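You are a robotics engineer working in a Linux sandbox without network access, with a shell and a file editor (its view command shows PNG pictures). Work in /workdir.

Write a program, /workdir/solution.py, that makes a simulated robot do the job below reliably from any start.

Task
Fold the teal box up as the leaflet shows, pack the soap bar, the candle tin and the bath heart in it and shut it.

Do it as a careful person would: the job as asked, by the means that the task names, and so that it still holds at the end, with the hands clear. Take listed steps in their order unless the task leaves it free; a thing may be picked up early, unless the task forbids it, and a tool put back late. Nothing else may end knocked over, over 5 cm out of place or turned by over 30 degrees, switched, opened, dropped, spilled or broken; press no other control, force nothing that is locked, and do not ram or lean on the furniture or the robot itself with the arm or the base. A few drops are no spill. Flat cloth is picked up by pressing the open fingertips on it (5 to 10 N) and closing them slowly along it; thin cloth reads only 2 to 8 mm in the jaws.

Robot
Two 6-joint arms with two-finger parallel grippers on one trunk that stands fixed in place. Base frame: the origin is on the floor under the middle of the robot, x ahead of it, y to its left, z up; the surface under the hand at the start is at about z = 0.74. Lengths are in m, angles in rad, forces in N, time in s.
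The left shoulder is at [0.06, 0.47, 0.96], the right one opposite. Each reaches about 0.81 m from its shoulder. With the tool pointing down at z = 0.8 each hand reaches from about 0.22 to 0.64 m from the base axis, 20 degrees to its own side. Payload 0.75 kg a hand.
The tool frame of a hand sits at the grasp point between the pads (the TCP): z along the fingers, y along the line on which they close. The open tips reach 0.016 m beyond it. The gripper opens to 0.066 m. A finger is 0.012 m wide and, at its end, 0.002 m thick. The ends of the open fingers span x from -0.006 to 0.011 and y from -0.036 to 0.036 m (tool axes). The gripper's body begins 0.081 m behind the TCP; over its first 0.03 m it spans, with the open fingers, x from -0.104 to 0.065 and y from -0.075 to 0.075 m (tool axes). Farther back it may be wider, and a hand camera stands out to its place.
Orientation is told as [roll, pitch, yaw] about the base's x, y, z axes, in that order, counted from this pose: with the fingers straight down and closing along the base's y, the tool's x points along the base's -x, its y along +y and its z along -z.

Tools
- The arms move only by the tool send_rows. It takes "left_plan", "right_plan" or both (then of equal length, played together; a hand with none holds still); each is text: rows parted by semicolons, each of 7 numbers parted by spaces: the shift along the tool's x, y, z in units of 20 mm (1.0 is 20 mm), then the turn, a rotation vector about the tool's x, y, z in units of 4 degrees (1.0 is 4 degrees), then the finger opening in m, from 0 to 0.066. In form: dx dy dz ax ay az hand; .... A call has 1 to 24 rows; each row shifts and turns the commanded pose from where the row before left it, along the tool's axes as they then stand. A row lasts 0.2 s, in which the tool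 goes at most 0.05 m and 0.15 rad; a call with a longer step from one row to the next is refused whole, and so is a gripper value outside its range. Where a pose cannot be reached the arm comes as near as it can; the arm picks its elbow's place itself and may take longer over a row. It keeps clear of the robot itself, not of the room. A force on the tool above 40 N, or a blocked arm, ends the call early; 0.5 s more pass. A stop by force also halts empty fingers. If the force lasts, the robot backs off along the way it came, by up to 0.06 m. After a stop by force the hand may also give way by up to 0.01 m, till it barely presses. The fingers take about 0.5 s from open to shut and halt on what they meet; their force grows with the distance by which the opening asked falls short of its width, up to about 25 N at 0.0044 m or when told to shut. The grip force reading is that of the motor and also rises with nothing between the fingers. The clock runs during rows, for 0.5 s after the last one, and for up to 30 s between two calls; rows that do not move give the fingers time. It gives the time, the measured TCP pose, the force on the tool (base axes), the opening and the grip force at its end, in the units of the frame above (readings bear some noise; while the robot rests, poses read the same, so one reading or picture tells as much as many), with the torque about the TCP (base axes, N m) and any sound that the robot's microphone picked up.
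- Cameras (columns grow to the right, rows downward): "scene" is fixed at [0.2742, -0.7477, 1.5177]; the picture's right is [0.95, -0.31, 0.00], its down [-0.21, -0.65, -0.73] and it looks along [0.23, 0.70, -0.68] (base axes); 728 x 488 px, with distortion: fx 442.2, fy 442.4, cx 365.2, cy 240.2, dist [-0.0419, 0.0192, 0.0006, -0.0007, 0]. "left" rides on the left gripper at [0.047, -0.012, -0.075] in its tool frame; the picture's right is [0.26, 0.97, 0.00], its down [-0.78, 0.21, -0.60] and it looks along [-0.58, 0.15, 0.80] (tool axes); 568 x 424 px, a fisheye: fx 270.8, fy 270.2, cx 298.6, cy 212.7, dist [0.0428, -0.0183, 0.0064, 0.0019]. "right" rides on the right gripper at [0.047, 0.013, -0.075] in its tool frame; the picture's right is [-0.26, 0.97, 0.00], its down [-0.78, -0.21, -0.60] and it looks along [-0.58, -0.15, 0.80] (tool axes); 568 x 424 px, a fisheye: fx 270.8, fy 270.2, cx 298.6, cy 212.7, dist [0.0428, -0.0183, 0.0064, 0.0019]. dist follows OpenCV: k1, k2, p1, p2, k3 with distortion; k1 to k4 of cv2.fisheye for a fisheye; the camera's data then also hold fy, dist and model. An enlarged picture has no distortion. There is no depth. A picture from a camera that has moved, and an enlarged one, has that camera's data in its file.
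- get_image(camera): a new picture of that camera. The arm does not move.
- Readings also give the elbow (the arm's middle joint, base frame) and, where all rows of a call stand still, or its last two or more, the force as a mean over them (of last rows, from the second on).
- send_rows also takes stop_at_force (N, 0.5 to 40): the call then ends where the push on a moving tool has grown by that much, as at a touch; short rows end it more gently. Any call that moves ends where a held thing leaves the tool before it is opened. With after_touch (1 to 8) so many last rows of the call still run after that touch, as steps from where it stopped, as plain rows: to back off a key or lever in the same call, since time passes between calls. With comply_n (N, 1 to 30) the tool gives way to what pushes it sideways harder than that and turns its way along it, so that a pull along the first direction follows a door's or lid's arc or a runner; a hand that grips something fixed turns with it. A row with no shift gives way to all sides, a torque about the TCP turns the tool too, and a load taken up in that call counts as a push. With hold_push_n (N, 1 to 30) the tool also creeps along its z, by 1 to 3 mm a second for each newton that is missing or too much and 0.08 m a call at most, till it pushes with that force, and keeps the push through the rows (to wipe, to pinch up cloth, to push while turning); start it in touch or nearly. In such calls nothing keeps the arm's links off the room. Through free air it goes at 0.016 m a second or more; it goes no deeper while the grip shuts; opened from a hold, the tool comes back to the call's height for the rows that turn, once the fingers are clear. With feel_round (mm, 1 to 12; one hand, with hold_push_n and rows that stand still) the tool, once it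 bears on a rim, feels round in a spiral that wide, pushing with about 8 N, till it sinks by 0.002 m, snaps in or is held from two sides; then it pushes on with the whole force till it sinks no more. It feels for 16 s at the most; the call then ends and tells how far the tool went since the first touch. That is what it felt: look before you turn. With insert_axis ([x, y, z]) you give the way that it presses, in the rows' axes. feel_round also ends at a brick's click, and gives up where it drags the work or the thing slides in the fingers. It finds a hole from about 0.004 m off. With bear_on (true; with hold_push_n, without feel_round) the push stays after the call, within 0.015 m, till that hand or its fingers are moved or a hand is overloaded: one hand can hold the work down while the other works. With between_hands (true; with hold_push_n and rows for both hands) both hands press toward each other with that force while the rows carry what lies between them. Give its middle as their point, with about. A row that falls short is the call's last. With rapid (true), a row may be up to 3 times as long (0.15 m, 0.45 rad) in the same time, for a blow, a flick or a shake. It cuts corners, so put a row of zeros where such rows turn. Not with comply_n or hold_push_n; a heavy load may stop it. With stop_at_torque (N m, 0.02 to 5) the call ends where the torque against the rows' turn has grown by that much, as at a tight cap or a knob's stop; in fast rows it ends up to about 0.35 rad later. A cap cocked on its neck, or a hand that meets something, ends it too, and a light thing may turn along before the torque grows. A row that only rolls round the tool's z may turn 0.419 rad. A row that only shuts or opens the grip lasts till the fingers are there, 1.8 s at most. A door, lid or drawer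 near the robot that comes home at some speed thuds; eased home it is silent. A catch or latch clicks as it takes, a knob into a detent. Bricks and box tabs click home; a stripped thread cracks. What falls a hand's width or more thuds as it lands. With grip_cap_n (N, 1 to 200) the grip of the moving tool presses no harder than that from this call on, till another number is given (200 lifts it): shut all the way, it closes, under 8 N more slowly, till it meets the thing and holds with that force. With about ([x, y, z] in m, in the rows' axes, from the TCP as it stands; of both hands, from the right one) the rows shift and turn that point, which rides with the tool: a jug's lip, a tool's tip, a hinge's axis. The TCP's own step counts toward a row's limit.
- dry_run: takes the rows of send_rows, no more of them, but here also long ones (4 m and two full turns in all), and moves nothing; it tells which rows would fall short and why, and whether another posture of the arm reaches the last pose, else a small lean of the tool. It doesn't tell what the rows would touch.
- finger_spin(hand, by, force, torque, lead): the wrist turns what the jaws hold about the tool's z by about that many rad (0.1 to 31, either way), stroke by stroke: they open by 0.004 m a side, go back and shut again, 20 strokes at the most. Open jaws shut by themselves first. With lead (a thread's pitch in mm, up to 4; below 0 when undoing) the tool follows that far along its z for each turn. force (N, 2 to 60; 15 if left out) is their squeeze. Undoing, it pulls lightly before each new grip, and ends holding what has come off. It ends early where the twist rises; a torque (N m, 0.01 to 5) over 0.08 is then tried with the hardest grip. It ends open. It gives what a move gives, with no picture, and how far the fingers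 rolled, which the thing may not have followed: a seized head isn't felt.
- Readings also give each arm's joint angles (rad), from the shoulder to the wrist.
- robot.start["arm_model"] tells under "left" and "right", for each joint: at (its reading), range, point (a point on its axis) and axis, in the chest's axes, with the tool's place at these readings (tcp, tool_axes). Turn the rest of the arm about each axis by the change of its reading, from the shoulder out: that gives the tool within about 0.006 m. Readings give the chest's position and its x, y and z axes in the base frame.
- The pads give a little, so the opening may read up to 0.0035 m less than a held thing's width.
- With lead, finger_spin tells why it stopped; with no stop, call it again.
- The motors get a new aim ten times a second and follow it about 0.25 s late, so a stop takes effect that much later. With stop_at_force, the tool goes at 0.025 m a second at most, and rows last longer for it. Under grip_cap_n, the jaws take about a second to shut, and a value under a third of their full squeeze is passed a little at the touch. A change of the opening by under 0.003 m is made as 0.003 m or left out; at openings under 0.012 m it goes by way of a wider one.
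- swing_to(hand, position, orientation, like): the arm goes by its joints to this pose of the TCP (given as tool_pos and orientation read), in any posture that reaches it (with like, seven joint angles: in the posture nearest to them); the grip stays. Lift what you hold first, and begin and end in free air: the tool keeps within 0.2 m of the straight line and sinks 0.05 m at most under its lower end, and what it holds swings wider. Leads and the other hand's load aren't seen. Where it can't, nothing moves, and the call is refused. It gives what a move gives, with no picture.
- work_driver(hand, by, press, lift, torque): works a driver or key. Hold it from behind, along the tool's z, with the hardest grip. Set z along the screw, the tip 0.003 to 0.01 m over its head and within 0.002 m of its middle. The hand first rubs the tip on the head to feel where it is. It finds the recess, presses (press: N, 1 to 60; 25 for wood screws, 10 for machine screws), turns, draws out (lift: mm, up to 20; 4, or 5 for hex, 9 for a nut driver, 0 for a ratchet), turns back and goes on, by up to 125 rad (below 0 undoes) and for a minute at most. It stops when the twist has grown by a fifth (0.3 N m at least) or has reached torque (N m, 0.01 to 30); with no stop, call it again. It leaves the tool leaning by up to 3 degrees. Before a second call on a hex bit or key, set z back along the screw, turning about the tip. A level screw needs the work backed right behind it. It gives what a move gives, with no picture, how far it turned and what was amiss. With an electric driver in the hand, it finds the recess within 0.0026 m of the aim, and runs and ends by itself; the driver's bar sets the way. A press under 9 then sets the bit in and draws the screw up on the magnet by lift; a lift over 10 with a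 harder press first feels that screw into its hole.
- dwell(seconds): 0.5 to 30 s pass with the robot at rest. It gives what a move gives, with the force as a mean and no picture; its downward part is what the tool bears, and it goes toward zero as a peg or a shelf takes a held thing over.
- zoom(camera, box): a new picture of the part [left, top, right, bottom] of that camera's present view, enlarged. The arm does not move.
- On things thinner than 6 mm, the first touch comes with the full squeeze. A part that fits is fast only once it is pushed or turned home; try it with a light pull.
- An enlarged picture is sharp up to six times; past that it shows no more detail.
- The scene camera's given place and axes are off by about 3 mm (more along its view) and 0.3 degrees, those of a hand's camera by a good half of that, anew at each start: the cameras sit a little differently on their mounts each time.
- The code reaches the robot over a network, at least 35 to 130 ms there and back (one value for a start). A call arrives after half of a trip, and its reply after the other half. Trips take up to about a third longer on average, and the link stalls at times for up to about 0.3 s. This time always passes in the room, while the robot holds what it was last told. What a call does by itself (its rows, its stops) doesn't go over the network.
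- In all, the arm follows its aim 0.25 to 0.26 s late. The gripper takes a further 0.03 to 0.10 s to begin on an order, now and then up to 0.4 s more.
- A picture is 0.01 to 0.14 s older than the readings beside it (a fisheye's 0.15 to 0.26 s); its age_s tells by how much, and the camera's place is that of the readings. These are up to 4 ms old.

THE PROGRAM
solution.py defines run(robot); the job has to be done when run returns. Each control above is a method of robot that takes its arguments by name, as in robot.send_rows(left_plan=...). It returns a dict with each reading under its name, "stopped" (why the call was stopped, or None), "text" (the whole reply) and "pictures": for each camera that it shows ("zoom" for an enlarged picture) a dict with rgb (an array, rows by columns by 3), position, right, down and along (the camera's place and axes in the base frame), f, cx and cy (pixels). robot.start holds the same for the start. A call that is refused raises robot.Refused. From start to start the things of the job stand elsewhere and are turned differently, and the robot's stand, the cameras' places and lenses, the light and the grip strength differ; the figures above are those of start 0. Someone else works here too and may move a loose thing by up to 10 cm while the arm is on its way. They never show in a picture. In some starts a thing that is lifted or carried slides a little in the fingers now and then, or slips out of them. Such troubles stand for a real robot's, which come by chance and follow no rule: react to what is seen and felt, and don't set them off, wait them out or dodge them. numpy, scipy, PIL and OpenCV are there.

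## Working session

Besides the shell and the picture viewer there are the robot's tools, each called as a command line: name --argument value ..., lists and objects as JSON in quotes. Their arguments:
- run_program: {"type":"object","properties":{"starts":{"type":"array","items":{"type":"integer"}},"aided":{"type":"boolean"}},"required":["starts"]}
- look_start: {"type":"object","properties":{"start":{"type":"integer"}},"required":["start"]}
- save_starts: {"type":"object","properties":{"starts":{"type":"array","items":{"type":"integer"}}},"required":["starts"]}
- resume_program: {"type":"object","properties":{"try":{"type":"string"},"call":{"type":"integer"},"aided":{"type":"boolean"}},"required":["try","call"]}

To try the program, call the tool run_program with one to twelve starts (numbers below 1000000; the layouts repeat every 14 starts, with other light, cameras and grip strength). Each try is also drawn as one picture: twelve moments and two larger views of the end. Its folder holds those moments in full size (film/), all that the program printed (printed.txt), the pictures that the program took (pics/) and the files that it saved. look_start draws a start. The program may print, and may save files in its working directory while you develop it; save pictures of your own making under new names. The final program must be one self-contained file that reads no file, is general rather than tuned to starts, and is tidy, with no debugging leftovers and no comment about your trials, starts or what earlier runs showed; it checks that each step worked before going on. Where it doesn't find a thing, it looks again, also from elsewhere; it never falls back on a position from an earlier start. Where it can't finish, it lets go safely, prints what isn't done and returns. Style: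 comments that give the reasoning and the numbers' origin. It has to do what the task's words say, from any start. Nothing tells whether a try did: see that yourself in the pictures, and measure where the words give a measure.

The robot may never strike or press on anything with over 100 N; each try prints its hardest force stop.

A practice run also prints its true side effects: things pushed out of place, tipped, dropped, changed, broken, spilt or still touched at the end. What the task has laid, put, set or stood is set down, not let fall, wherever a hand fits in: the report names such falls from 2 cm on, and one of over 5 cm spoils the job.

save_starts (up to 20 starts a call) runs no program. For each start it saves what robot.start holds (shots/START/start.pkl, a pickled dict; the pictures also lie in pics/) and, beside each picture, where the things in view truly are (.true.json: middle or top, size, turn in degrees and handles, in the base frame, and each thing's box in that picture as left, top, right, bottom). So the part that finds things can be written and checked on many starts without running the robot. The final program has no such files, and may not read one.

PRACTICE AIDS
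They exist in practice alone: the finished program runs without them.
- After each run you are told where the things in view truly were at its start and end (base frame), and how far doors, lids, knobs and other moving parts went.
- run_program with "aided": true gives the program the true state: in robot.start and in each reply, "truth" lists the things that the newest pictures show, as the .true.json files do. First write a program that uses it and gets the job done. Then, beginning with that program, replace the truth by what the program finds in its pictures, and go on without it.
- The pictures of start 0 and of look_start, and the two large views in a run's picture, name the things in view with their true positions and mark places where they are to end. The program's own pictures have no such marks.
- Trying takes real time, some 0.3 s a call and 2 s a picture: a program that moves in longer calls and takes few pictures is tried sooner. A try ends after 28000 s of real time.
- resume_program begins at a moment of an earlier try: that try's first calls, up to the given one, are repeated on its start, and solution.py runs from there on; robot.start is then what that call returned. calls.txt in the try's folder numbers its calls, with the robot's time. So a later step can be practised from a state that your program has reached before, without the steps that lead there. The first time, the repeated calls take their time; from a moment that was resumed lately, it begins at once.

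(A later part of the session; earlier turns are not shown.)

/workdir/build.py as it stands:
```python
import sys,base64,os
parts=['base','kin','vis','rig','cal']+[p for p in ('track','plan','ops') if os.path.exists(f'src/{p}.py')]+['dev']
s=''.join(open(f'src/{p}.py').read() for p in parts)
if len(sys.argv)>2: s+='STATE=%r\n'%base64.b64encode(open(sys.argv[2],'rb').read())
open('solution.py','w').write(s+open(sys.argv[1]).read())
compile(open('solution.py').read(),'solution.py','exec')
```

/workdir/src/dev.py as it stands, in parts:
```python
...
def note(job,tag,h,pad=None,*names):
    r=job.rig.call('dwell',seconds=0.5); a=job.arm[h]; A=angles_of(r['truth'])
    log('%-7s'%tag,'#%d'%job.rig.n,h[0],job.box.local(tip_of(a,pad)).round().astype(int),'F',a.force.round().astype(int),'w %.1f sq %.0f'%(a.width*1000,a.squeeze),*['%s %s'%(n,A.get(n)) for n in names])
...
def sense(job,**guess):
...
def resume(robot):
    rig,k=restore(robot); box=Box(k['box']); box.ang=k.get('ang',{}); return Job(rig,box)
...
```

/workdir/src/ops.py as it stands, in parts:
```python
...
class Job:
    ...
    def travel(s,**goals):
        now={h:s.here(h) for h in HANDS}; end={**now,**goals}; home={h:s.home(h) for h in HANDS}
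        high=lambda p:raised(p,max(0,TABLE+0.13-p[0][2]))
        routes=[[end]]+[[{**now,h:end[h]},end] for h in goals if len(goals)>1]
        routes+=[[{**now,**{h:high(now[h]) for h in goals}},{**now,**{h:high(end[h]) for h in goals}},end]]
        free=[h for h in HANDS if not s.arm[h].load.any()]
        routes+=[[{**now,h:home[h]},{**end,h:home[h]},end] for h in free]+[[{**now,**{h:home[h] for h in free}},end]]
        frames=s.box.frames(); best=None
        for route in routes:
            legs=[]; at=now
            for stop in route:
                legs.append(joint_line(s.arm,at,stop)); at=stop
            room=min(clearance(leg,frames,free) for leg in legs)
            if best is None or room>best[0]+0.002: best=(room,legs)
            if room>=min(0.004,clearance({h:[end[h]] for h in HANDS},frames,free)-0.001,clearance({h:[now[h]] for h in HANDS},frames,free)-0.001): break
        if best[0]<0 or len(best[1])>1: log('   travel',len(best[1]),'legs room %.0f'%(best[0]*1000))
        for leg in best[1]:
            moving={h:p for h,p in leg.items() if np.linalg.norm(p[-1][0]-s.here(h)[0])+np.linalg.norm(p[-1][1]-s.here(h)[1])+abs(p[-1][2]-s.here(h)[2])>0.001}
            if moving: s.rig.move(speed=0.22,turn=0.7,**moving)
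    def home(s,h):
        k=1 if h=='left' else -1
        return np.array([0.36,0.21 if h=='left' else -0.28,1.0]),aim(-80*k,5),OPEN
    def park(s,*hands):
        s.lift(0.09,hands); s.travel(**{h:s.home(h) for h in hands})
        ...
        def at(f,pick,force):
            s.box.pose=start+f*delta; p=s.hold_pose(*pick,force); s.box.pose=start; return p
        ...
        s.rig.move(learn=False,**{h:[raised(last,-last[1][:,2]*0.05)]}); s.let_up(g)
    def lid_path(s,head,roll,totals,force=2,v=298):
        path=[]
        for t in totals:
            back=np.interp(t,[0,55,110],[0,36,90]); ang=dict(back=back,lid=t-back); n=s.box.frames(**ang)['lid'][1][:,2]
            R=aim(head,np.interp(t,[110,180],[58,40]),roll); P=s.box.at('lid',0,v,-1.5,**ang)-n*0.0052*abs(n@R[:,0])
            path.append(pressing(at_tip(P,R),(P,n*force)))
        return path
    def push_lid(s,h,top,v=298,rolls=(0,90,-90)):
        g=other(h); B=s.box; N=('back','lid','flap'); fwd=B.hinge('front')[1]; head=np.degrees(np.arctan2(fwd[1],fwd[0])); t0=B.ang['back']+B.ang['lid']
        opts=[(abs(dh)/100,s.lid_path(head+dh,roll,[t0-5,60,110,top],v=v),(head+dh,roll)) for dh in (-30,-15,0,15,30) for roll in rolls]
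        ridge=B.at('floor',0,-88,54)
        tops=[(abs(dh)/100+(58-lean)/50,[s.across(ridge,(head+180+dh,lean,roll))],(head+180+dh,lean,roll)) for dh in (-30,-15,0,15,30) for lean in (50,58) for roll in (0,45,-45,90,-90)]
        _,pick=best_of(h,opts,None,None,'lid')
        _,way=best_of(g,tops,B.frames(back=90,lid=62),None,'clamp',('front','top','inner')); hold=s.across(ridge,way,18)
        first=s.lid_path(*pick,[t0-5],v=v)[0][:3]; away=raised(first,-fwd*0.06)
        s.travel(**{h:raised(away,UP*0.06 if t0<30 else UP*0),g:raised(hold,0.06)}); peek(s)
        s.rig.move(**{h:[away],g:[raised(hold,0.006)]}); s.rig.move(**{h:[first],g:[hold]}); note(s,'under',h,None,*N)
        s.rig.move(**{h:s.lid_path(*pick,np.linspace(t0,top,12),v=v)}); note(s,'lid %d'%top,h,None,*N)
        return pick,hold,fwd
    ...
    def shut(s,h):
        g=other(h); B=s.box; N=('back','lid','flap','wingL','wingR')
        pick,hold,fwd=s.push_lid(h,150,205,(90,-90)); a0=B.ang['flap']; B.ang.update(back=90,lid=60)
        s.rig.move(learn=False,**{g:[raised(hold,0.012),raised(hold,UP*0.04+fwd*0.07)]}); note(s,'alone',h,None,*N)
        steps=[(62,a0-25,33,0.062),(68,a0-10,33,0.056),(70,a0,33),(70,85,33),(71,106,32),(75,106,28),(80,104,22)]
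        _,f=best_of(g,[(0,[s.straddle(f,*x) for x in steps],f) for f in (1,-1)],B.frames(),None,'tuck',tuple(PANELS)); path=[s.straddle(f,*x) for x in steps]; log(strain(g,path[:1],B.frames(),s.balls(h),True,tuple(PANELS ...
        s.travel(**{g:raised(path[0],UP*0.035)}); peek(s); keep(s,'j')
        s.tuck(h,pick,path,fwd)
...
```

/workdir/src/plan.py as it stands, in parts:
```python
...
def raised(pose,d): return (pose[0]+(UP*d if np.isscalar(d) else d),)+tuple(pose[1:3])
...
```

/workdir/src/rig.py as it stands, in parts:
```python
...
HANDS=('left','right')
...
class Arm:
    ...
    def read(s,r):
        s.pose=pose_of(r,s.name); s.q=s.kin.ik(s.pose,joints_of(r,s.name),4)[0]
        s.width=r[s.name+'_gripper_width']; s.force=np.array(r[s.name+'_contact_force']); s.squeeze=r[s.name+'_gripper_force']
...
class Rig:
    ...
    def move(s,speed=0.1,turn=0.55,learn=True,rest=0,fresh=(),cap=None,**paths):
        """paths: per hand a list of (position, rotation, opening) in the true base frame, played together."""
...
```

```bash
cd /workdir && ls runs/048_start4 | head -80; sed -n '420,432p' runs/048_start4/calls.txt | cut -c1-300; tail -40 runs/048_start4/log.txt | cut -c1-220
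```

```text
calls.txt
cp_d.pkl
cp_e.pkl
cp_f.pkl
cp_g.pkl
cp_h.pkl
cp_j.pkl
film
film.png
log.txt
pics
printed.txt
solution.py
v0186_look_l.pkl
v0187_look_r.pkl
v0190_peek_l.pkl
v0197_peek_l.pkl
v0206_look_l.pkl
v0207_look_r.pkl
v0209_peek_l.pkl
v0219_look_l.pkl
v0220_look_r.pkl
v0223_peek_l.pkl
v0224_peek_r.pkl
v0257_look_l.pkl
v0258_look_r.pkl
v0261_peek_r.pkl
v0272_look_l.pkl
v0273_look_r.pkl
v0276_peek_l.pkl
v0277_peek_r.pkl
v0287_look_l.pkl
v0288_look_r.pkl
v0290_peek_r.pkl
v0300_look_l.pkl
v0301_look_r.pkl
v0303_peek_r.pkl
v0313_look_l.pkl
v0314_look_r.pkl
v0316_peek_r.pkl
v0326_look_l.pkl
v0327_look_r.pkl
v0330_peek_l.pkl
v0331_peek_r.pkl
v0341_look_l.pkl
v0342_look_r.pkl
v0344_peek_r.pkl
v0354_look_l.pkl
v0355_look_r.pkl
v0357_peek_l.pkl
v0358_peek_r.pkl
v0367_look_l.pkl
v0368_look_r.pkl
v0370_peek_l.pkl
v0371_peek_r.pkl
v0385_look_l.pkl
v0386_look_r.pkl
v0388_peek_l.pkl
v0389_peek_r.pkl
v0399_look_l.pkl
v0400_look_r.pkl
v0403_peek_l.pkl
v0410_peek_l.pkl
v0418_look_l.pkl
v0419_look_r.pkl
v0422_peek_r.pkl
v0431_peek_r.pkl
v0438_look_l.pkl
v0439_look_r.pkl
v0441_peek_l.pkl
v0448_peek_l.pkl
v0455_look_l.pkl
v0456_look_r.pkl
v0458_peek_l.pkl
v0459_peek_r.pkl
v0469_peek_l.pkl
v0470_peek_r.pkl
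v0495_look_l.pkl
v0496_look_r.pkl
420 721.1 s send_rows
421 725.5 s send_rows
422 725.6 s get_image
423 726.8 s send_rows
424 727.8 s send_rows
425 729.7 s send_rows
426 730.8 s dwell
427 732.2 s send_rows
428 736.6 s send_rows
429 741.0 s send_rows
430 746.2 s send_rows
431 746.3 s get_image
432 747.8 s send_rows
under   #392 r [  2 294  49] F [-3 -1  1] w 0.0 sq 26 back None lid 8.3 flap 68.9
lid 112 #394 r [ -2  37 196] F [-2 -4  1] w 0.0 sq 26 back None lid 23.4 flap 68.9
sense [355.3  29.9] 177.2 inner 84 top 95 back 50
checkpoint g call 400
   plan carry left (array([-1. , -0.2,  0. ]), 0, 1, -1) cost 0.00 {}
gripped #407 l [  -5 -388    4] F [ 1 -1  1] w 49.7 sq 10
down    #413 l [-35  21   8] F [0 0 0] w 49.7 sq 10
sense [355.3  29.9] 177.2
   plan carry right (array([-0.7,  0.7,  0. ]), 0, -1, 1) cost 0.00 {'fingers': 0.99}
gripped #426 r [-193  425    3] F [3 0 0] w 51.3 sq 10
   travel 3 legs room -7
  [429] heard: thud
down    #434 r [42 22  8] F [0 0 0] w 0.0 sq 24
   travel 1 legs room -6
sense [355.3  29.9] 177.2
   plan carry left (array([-0.5,  0.9,  0. ]), 0, 1, -1) cost 0.00 {}
gripped #445 l [-170 -334    3] F [ 3 -1  2] w 47.5 sq 10
down    #451 l [  0 -42   9] F [-1 -1  0] w 47.5 sq 10
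sense [355.3  29.9] 177.2
checkpoint h call 456
   plan lid right (np.float64(87.17413731155281), 90) cost 0.00 {}
   plan clamp left (np.float64(267.17413731155284), 58, 0) cost 0.00 {}
under   #462 r [ -1 172  79] F [-1 -1  1] w 0.0 sq 26 back None lid 6.8 flap 69.4
lid 150 #464 r [ 1 41 81] F [-3 -3  1] w 0.0 sq 26 back 77.3 lid 12.2 flap None
alone   #466 r [ 1 40 80] F [-2 -4  1] w 0.0 sq 26 back 74.0 lid 12.2 flap None wingL 91.9 wingR 94.4
   plan tuck left -1 cost 0.13 {'box': 0.64}
{}
   travel 3 legs room 28
checkpoint j call 470
astride #472 l [ -2 -60 124] F [0 0 3] w 62.9 sq 0 back 70.2 lid 13.1 flap 124.3 wingL 91.9 wingR 94.4
backed  #475 r [ 1 91 41] F [-2 -3  2] w 0.0 sq 26 back 31.5 lid 8.4 flap 80.4 wingL 91.9 wingR 94.4
tuck    #477 l [  0 -68  93] F [ 2 -3 -1] w 51.8 sq 0 back 31.5 lid 8.4 flap 80.4 wingL 91.9 wingR 94.4
tuck    #479 l [  4 -46  87] F [-3  4  1] w 51.8 sq 0 back 31.5 lid 8.4 flap 80.4 wingL 91.9 wingR 94.4
tuck    #481 l [  2 -47  80] F [-2  2  1] w 51.8 sq 0 back 31.5 lid 8.4 flap 80.4 wingL 91.9 wingR 94.4
tuck    #483 l [  4 -48  71] F [-2  2  0] w 51.8 sq 0 back 31.5 lid 8.4 flap 80.4 wingL 91.9 wingR 94.4
level   #485 l [  1 -63  55] F [-1  2  1] w 51.8 sq 0 back 31.5 lid 8.3 flap 80.4 wingL 91.9 wingR 94.4
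pressed #488 l [  7 -72  36] F [1 0 1] w 51.8 sq 0 back 31.5 lid 8.3 flap 80.4 wingL 91.9 wingR 94.4
free    #490 l [  8 -73 115] F [-1  0 -2] w 51.8 sq 0 back 31.5 lid 8.3 flap 80.4 wingL 91.9 wingR 94.4
free    #492 r [  1 126  36] F [ 2  1 -2] w 0.0 sq 26 back 31.5 lid 8.2 flap 70.5 wingL 91.9 wingR 94.4
sense [379.5 146.7] 175.0 flap 70
```

View /workdir/start0/pics/000_scene.png

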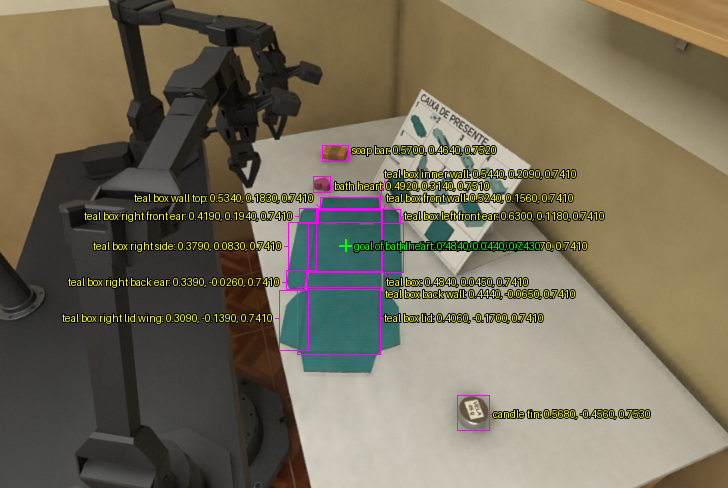

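```bash
cd /workdir && python3 - <<'E'
s=open('src/ops.py').read()
s=s.replace("home={h:s.home(h) for h in HANDS}","home={h:s.home(h)[:2]+(now[h][2],) for h in HANDS}")
s=s.replace("""    def lid_path(s,head,roll,totals,force=2,v=298):
        path=[]
        for t in totals:
""","""    def lid_path(s,head,roll,totals,force=2,v=298,u=0):
        path=[]; v1=v
        for t in totals:
            v=np.interp(t,[95,140],[298,v1])
""").replace("P=s.box.at('lid',0,v,-1.5,**ang)-n*0.0052","P=s.box.at('lid',u,v,-1.5,**ang)-n*0.0052")
s=s.replace("def push_lid(s,h,top,v=298,rolls=(0,90,-90)):","def push_lid(s,h,top,v=298,rolls=(0,90,-90),u=0):")
s=s.replace("[t0-5,60,110,top],v=v)","[t0-5,60,110,top],v=v,u=u)").replace("[t0-5],v=v)","[t0-5],v=v,u=u)").replace("np.linspace(t0,top,12),v=v)","np.linspace(t0,top,12),v=v,u=u)")
s=s.replace("s.rig.move(**{h:[away],g:[raised(hold,0.006)]}); s.rig.move(**{h:[first],g:[hold]}); note(s,'under',h,None,*N)","s.rig.move(**{h:[away],g:[raised(hold,0.006)]}); s.rig.move(rest=1,**{g:[hold]}); s.rig.move(**{h:[first]}); note(s,'under',h,None,*N)")
s=s.replace("pick,hold,fwd=s.push_lid(h,150,205,(90,-90))","pick,hold,fwd=s.push_lid(h,150,215,(90,-90))")
open('src/ops.py','w').write(s)
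E
cat > exp/h3.py <<'E'
def run(robot):
    j=resume(robot); B=j.box
    def look(**k): j.park('left','right'); sense(j,**k)
    B.ang.update(back=32,lid=8)
    j.shut('right'); look()
E
python3 build.py exp/h3.py runs/048_start4/cp_h.pkl && python3 fake.py v
```

```text
fake ok: 53 s, least wrist bend {'left': 42, 'right': 28}
   plan lid right (np.float64(87.17413731155281), 90) cost 0.00 {}
   plan clamp left (np.float64(267.17413731155284), 58, 0) cost 0.00 {}
under   #461 r [ -1 266 106] F [0 0 0] w 0.0 sq 5 back None lid None flap None
lid 150 #463 r [ 3 29 85] F [0 0 0] w 0.0 sq 5 back None lid None flap None
alone   #465 r [ 3 29 85] F [0 0 0] w 0.0 sq 5 back None lid None flap None wingL None wingR None
   plan tuck left -1 cost 0.13 {'box': 0.64}
{'hand': 0.82}
   travel 3 legs room 28
checkpoint j call 467
astride #469 l [ -1 -69 116] F [0 0 0] w 62.0 sq 5 back None lid None flap None wingL None wingR None
backed  #472 r [ 3 90 39] F [0 0 0] w 0.0 sq 5 back None lid None flap None wingL None wingR None
tuck    #474 l [ -1 -70 102] F [0 0 0] w 52.0 sq 5 back None lid None flap None wingL None wingR None
tuck    #476 l [  5 -40  86] F [0 0 0] w 52.0 sq 5 back None lid None flap None wingL None wingR None
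tuck    #478 l [  4 -41  78] F [0 0 0] w 52.0 sq 5 back None lid None flap None wingL None wingR None
tuck    #480 l [  4 -43  68] F [0 0 0] w 52.0 sq 5 back None lid None flap None wingL None wingR None
level   #482 l [  3 -59  52] F [0 0 0] w 52.0 sq 5 back None lid None flap None wingL None wingR None
pressed #485 l [ 12 -71  29] F [0 0 0] w 52.0 sq 5 back None lid None flap None wingL None wingR None
free    #487 l [ 11 -66 116] F [0 0 0] w 52.0 sq 5 back None lid None flap None wingL None wingR None
free    #489 r [  0 128  43] F [0 0 0] w 0.0 sq 5 back None lid None flap None wingL None wingR None
```

resume_program --try "048_start4" --call 456 --aided true

```text
start 4: the program ran to its end; ended at 846 s after 41 calls; force stops 0; side effects: gift tin was dropped, not set down; candle tin was let fall 21 cm into its place; picture: runs/049_start4/film.png
truly, at the start (base frame, m): teal box middle [0.368, -0.004, 0.741], turned 178.0 degrees; soap bar middle [0.3, 0.245, 0.752], turned 112.0 degrees; teal box inside top [0.368, -0.006, 0.743], turned 178.0 degrees; candle tin middle [0.528, -0.404, 0.753], turned 135.0 degrees; bath heart middle [0.546, 0.358, 0.751], turned 119.0 degrees; teal box back wall middle [0.364, -0.121, 0.741], turned to -0.0 degrees (shut 90.0, open 0.0); teal box right back ear middle [0.252, -0.117, 0.741], turned to 0.0 degrees (shut 90.0, open 0.0); teal box right side middle [0.256, 0.0, 0.741], turned to 0.0 degrees (shut 90.0, open 0.0); teal box left back ear middle [0.476, -0.124, 0.741], turned to 0.0 degrees (shut 90.0, open 0.0); teal box lid middle [0.361, -0.233, 0.741], turned to 0.0 degrees (shut 90.0, open 0.0); teal box left side middle [0.48, -0.008, 0.741], turned to 0.0 degrees (shut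 90.0, open 0.0); teal box right lid wing middle [0.259, -0.233, 0.741], turned to 0.0 degrees (shut 90.0, open 0.0); teal box inner wall middle [0.374, 0.171, 0.741], turned to 0.0 degrees (shut 90.0, open 0.0); teal box wall top middle [0.373, 0.142, 0.741], turned to -0.0 degrees (shut 90.0, open 0.0); teal box right front ear middle [0.26, 0.117, 0.741], turned to -0.0 degrees (shut 90.0, open 0.0); teal box front wall middle [0.372, 0.113, 0.741], turned to -0.0 degrees (shut 90.0, open 0.0)
truly, at the end (base frame, m): candle tin middle [0.417, -0.29, 0.753], turned -61.0 degrees; teal box wall top middle [0.359, 0.123, 0.792], turned to 94.4 degrees (shut 90.0, open 0.0); teal box lid flap middle [0.359, 0.114, 0.776], turned to 88.4 degrees (shut 90.0, open 0.0); teal box front wall middle [0.359, 0.126, 0.767], turned to 89.5 degrees (shut 90.0, open 0.0); teal box lid middle [0.355, 0.027, 0.795], turned to 91.0 degrees (shut 90.0, open 0.0); teal box right side middle [0.27, 0.038, 0.767], turned to 91.4 degrees (shut 90.0, open 0.0); teal box left side middle [0.442, 0.031, 0.767], turned to 90.1 degrees (shut 90.0, open 0.0); teal box back wall middle [0.352, -0.059, 0.767], turned to 87.4 degrees (shut 90.0, open 0.0); leaflet middle [0.695, -0.024, 0.873], turned -83.0 degrees
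truly, parts that move: teal box back wall turns from 90 (shut) to 0 (open) degrees: -0 at the start, -0.1 to 90.6 on the way, 87.4 at the end; teal box right back ear turns from 90 (shut) to 0 (open) degrees: 0 at the start, 0 to 94.6 on the way, 89.7 at the end; teal box right side turns from 90 (shut) to 0 (open) degrees: 0 at the start, 0 to 91.9 on the way, 91.4 at the end; teal box left back ear turns from 90 (shut) to 0 (open) degrees: 0 at the start, 0 to 93.5 on the way, 89.6 at the end; teal box lid turns from 90 (shut) to 0 (open) degrees: 0 at the start, 0 to 91 on the way, 91 at the end; teal box left side turns from 90 (shut) to 0 (open) degrees: 0 at the start, 0 to 90.1 on the way, 90.1 at the end; teal box right lid wing turns from 90 (shut) to 0 (open) degrees: 0 at the start, 0 to 172 on the way, 94.2 at the end; teal box inner wall turns from 90 (shut) to 0 (open) degrees: 0 at the start, 0 to 109.2 on the way, 84.8 at the end
```

```bash
cd /workdir && ./L
```

```text
   plan lid right (np.float64(87.17413731155281), 90) cost 0.00 {}
   plan clamp left (np.float64(267.17413731155284), 58, 0) cost 0.00 {}
under   #463 r [ -1 269 111] F [-2 -1  1] w 0.0 sq 26 back None lid 8.0 flap 68.9
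lid 150 #465 r [ 0 32 90] F [-2 -3  4] w 0.0 sq 25 back 90.6 lid 54.9 flap 68.8
alone   #467 r [ 0 32 90] F [-3 -3  2] w 0.0 sq 26 back 90.6 lid 54.7 flap 68.8 wingL 91.9 wingR 94.4
   plan tuck left -1 cost 0.13 {'box': 0.64}
{'hand': 0.82}
   travel 3 legs room 28
checkpoint j call 471
astride #473 l [ -2 -62 123] F [ 2 -1  2] w 62.1 sq 0 back 90.6 lid 60.3 flap 68.8 wingL 91.9 wingR 94.4
backed  #476 r [ 4 94 41] F [-2 -3  1] w 0.0 sq 26 back 90.6 lid 60.4 flap 68.8 wingL 91.9 wingR 94.4
tuck    #478 l [ -2 -70  93] F [ 2 -3  0] w 52.1 sq 0 back 90.4 lid 71.3 flap 77.2 wingL 91.9 wingR 94.4
tuck    #480 l [  0 -49  88] F [-2  5  1] w 52.4 sq 1 back 85.9 lid 76.3 flap 102.2 wingL 91.9 wingR 94.4
tuck    #482 l [  0 -49  79] F [-2  5  1] w 52.1 sq 0 back 86.2 lid 78.6 flap 105.4 wingL 91.9 wingR 94.3
tuck    #484 l [  0 -51  71] F [-1  5  2] w 52.4 sq 2 back 86.5 lid 82.0 flap 102.3 wingL 91.8 wingR 94.2
level   #486 l [  1 -63  57] F [-2  2  1] w 52.1 sq 1 back 90.3 lid 88.9 flap 91.2 wingL 91.8 wingR 94.2
pressed #489 l [  2 -64  54] F [ 0 -1 20] w 52.1 sq 1 back 89.9 lid 90.5 flap 89.7 wingL 91.8 wingR 94.2
free    #491 l [  4 -65 132] F [-1  1 -2] w 52.1 sq 0 back 87.4 lid 91.0 flap 88.4 wingL 91.8 wingR 94.2
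free    #493 r [  0 128  36] F [ 2  2 -2] w 0.0 sq 26 back 87.4 lid 91.0 flap 88.4 wingL 91.8 wingR 94.2
sense [353.   33.4] 177.7 lid 91 flap 88 back 87 bearL 90 bearR 90
```

View /workdir/runs/049_start4/film.png

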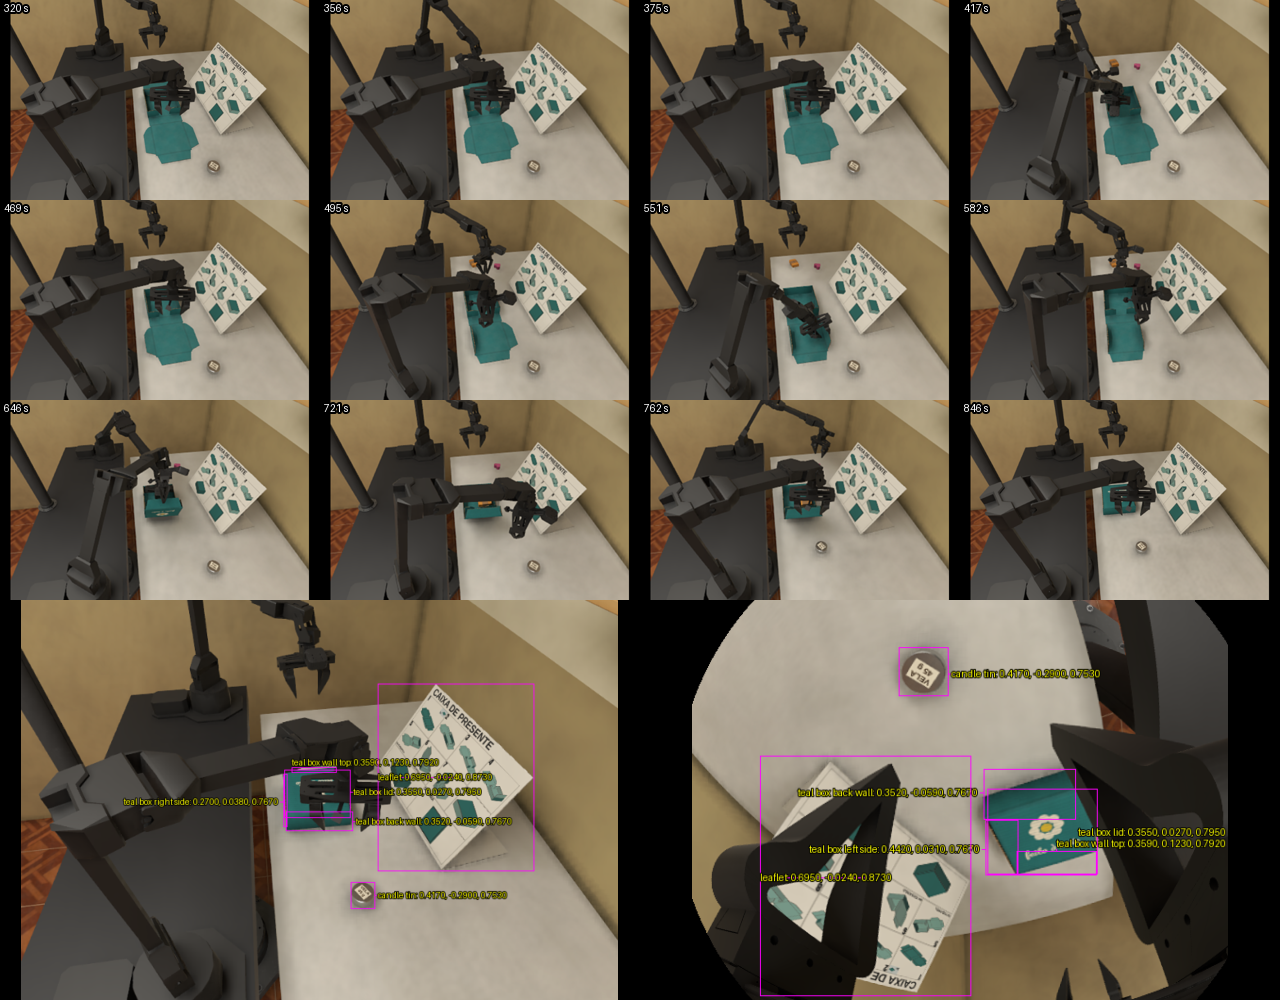

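```bash
cd /workdir && cat > vv.py <<'E'
import sys,glob,pickle,cv2,numpy as np
def load(f):
    p=pickle.load(open(f,'rb')); p['rgb']=cv2.imdecode(p['rgb'],1); return p
if __name__=='__main__':
    c=int(sys.argv[1]); w=int(sys.argv[2]); fs=sum([sorted(glob.glob(g)) for g in sys.argv[3:]],[]); h=int(w*424/568)
    W=np.zeros((h*((len(fs)+c-1)//c),w*c,3),np.uint8)
    for i,f in enumerate(fs):
        im=cv2.resize(load(f)['rgb'][...,::-1],(w,h),interpolation=cv2.INTER_AREA); im=(255*(im/255.)**0.75).astype(np.uint8)
        cv2.putText(im,f.split('/')[-1][:-4],(3,16),0,0.55,(0,0,255),2); W[i//c*h:i//c*h+h,i%c*w:i%c*w+w]=im
    cv2.imwrite('pics/s.png',W)
E
ls runs/047_start4/v*look_l.pkl | tr '\n' ' '; python3 vv.py 3 568 'runs/047_start4/v0113*' 'runs/047_start4/v0112*' 'runs/048_start4/v018[67]*' 'runs/048_start4/v0367*' 'runs/048_start4/v0368*'
```

```text
runs/047_start4/v0025_look_l.pkl runs/047_start4/v0036_look_l.pkl runs/047_start4/v0049_look_l.pkl runs/047_start4/v0068_look_l.pkl runs/047_start4/v0079_look_l.pkl runs/047_start4/v0092_look_l.pkl runs/047_start4/v0112_look_l.pkl runs/047_start4/v0130_look_l.pkl runs/047_start4/v0148_look_l.pkl runs/047_start4/v0166_look_l.pkl runs/047_start4/v0184_look_l.pkl runs/047_start4/v0197_look_l.pkl 
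```

View /workdir/pics/s.png

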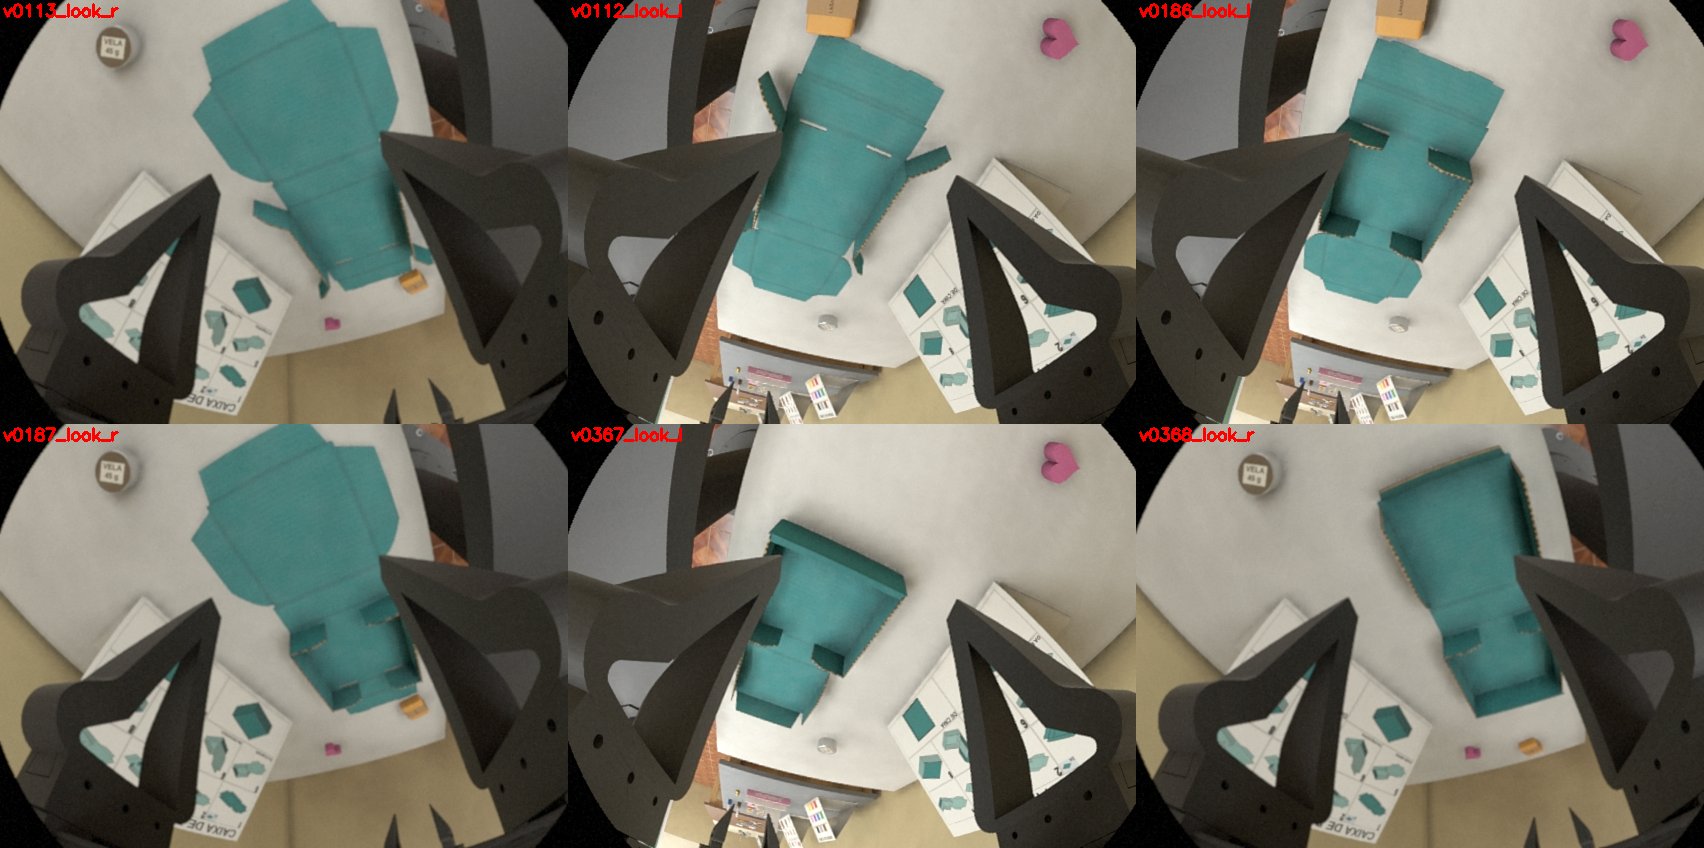

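```bash
cd /workdir && cat > t2.py <<'E'
from vv import *
out=[]
for f,b in (('runs/048_start4/v0186_look_l.pkl',(160,90,360,290)),('runs/048_start4/v0187_look_r.pkl',(250,120,450,320)),('runs/048_start4/v0368_look_r.pkl',(230,10,430,210)),('runs/048_start4/v0455_look_l.pkl',(150,80,350,280))):
    im=load(f)['rgb'][b[1]:b[3],b[0]:b[2]]; f_=im.astype(np.float32)
    t=(0.5*(f_[...,1]+f_[...,2])-f_[...,0])/(f_.mean(-1)+10)
    a=(255*(im[...,::-1]/255.)**0.7).astype(np.uint8); tt=cv2.cvtColor(np.clip(t*250+60,0,255).astype(np.uint8),cv2.COLOR_GRAY2BGR)
    out.append(cv2.resize(np.vstack([a,tt]),None,fx=2.4,fy=2.4,interpolation=cv2.INTER_CUBIC))
cv2.imwrite('pics/s.png',np.hstack(out))
E
python3 t2.py
```

```text
(no output)
```

View /workdir/pics/s.png

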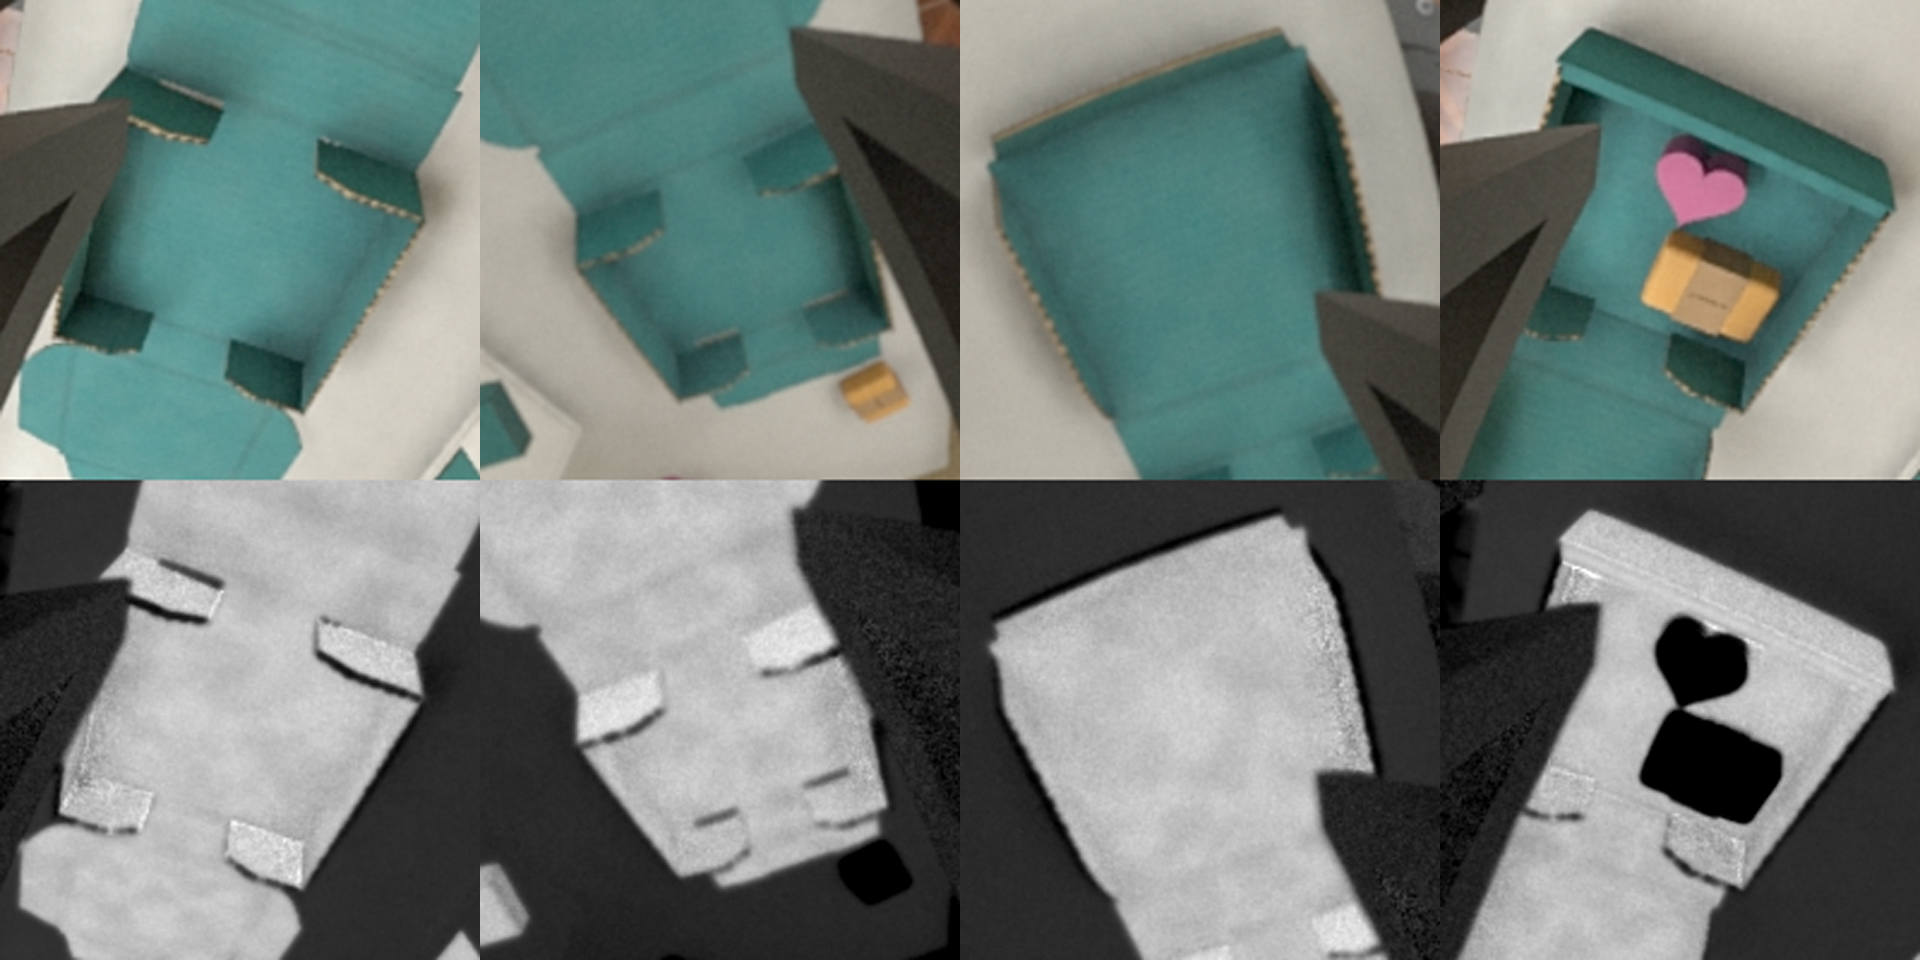

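```bash
cd /workdir && ls shots/0 shots/0/pics && python3 - <<'E'
import json,glob,cv2,numpy as np
ims=[]
for k in range(14):
    T={}
    for f in glob.glob(f'shots/{k}/pics/*.true.json'):
        d=json.load(open(f)); d=d if isinstance(d,list) else d.get('things',d)
        for t in d: T[t['name']]=t
    g=lambda n:(np.round(T[n]['centre'][:2],3).tolist(),T[n].get('yaw')) if n in T else None
    print(k,'box',g('teal box'),'leaf',g('leaflet'),'soap',g('soap bar'),'tin',g('candle tin'),'heart',g('bath heart'),[n for n in T if not n.startswith('teal') and n not in('leaflet','soap bar','candle tin','bath heart')])
    im=cv2.imread(glob.glob(f'shots/{k}/pics/*scene.png')[0]); im=cv2.resize(im,(485,325),interpolation=cv2.INTER_AREA); cv2.putText(im,str(k),(3,20),0,0.7,(0,0,255),2); ims.append(im)
ims+=[ims[0]*0]*2
cv2.imwrite('pics/s.png',np.vstack([np.hstack(ims[i:i+4]) for i in range(0,16,4)]))
print(T.get('leaflet'))
E
```

```text
shots/0:
pics
start.pkl

shots/0/pics:
000_left.json
000_left.png
000_left.true.json
000_right.json
000_right.png
000_right.true.json
000_scene.json
000_scene.png
000_scene.true.json
0 box ([0.484, 0.045], 160.0) leaf None soap ([0.57, 0.464], -30.0) tin ([0.568, -0.456], -98.0) heart ([0.492, 0.314], 144.0) []
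1 box ([0.387, 0.162], -168.0) leaf None soap ([0.552, 0.415], 126.0) tin ([0.442, -0.313], 90.0) heart ([0.461, 0.416], -27.0) []
2 box ([0.418, -0.001], 170.0) leaf None soap ([0.474, 0.287], -82.0) tin ([0.499, -0.472], -91.0) heart ([0.566, 0.275], -69.0) []
3 box ([0.386, -0.167], 14.0) leaf None soap ([0.598, 0.287], -10.0) tin ([0.446, -0.468], 71.0) heart ([0.282, 0.26], 35.0) []
4 box ([0.368, -0.004], 178.0) leaf None soap ([0.3, 0.245], 112.0) tin ([0.528, -0.404], 135.0) heart ([0.546, 0.358], 119.0) []
5 box ([0.282, 0.0], 153.0) leaf ([0.62, 0.036], -80.0) soap ([0.232, 0.289], -63.0) tin ([0.378, -0.512], 132.0) heart ([0.402, 0.317], 137.0) []
6 box ([0.327, 0.05], 176.0) leaf None soap ([0.234, 0.406], -56.0) tin ([0.408, -0.341], 153.0) heart ([0.516, 0.257], -151.0) []
7 box ([0.377, 0.031], 171.0) leaf None soap ([0.629, 0.256], -62.0) tin ([0.544, -0.276], -43.0) heart ([0.403, 0.335], -8.0) []
8 box ([0.389, 0.11], 174.0) leaf None soap ([0.572, 0.12], -113.0) tin ([0.564, -0.203], 83.0) heart ([0.403, 0.371], -23.0) []
9 box ([0.431, -0.029], 168.0) leaf None soap ([0.351, 0.316], 31.0) tin ([0.647, -0.351], -170.0) heart ([0.288, 0.165], 108.0) []
10 box ([0.394, 0.065], 162.0) leaf None soap ([0.419, 0.335], -4.0) tin ([0.508, -0.422], 4.0) heart ([0.655, 0.305], 59.0) []
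11 box ([0.44, -0.056], -7.0) leaf None soap ([0.328, 0.366], -107.0) tin ([0.587, -0.309], 100.0) heart ([0.482, 0.382], 118.0) []
12 box ([0.411, -0.077], 168.0) leaf None soap ([0.59, 0.301], -109.0) tin ([0.51, -0.482], -84.0) heart ([0.245, 0.162], -169.0) []
13 box ([0.351, 0.048], 158.0) leaf None soap ([0.324, 0.281], -140.0) tin ([0.549, -0.397], 53.0) heart ([0.379, 0.409], -101.0) []
None
```

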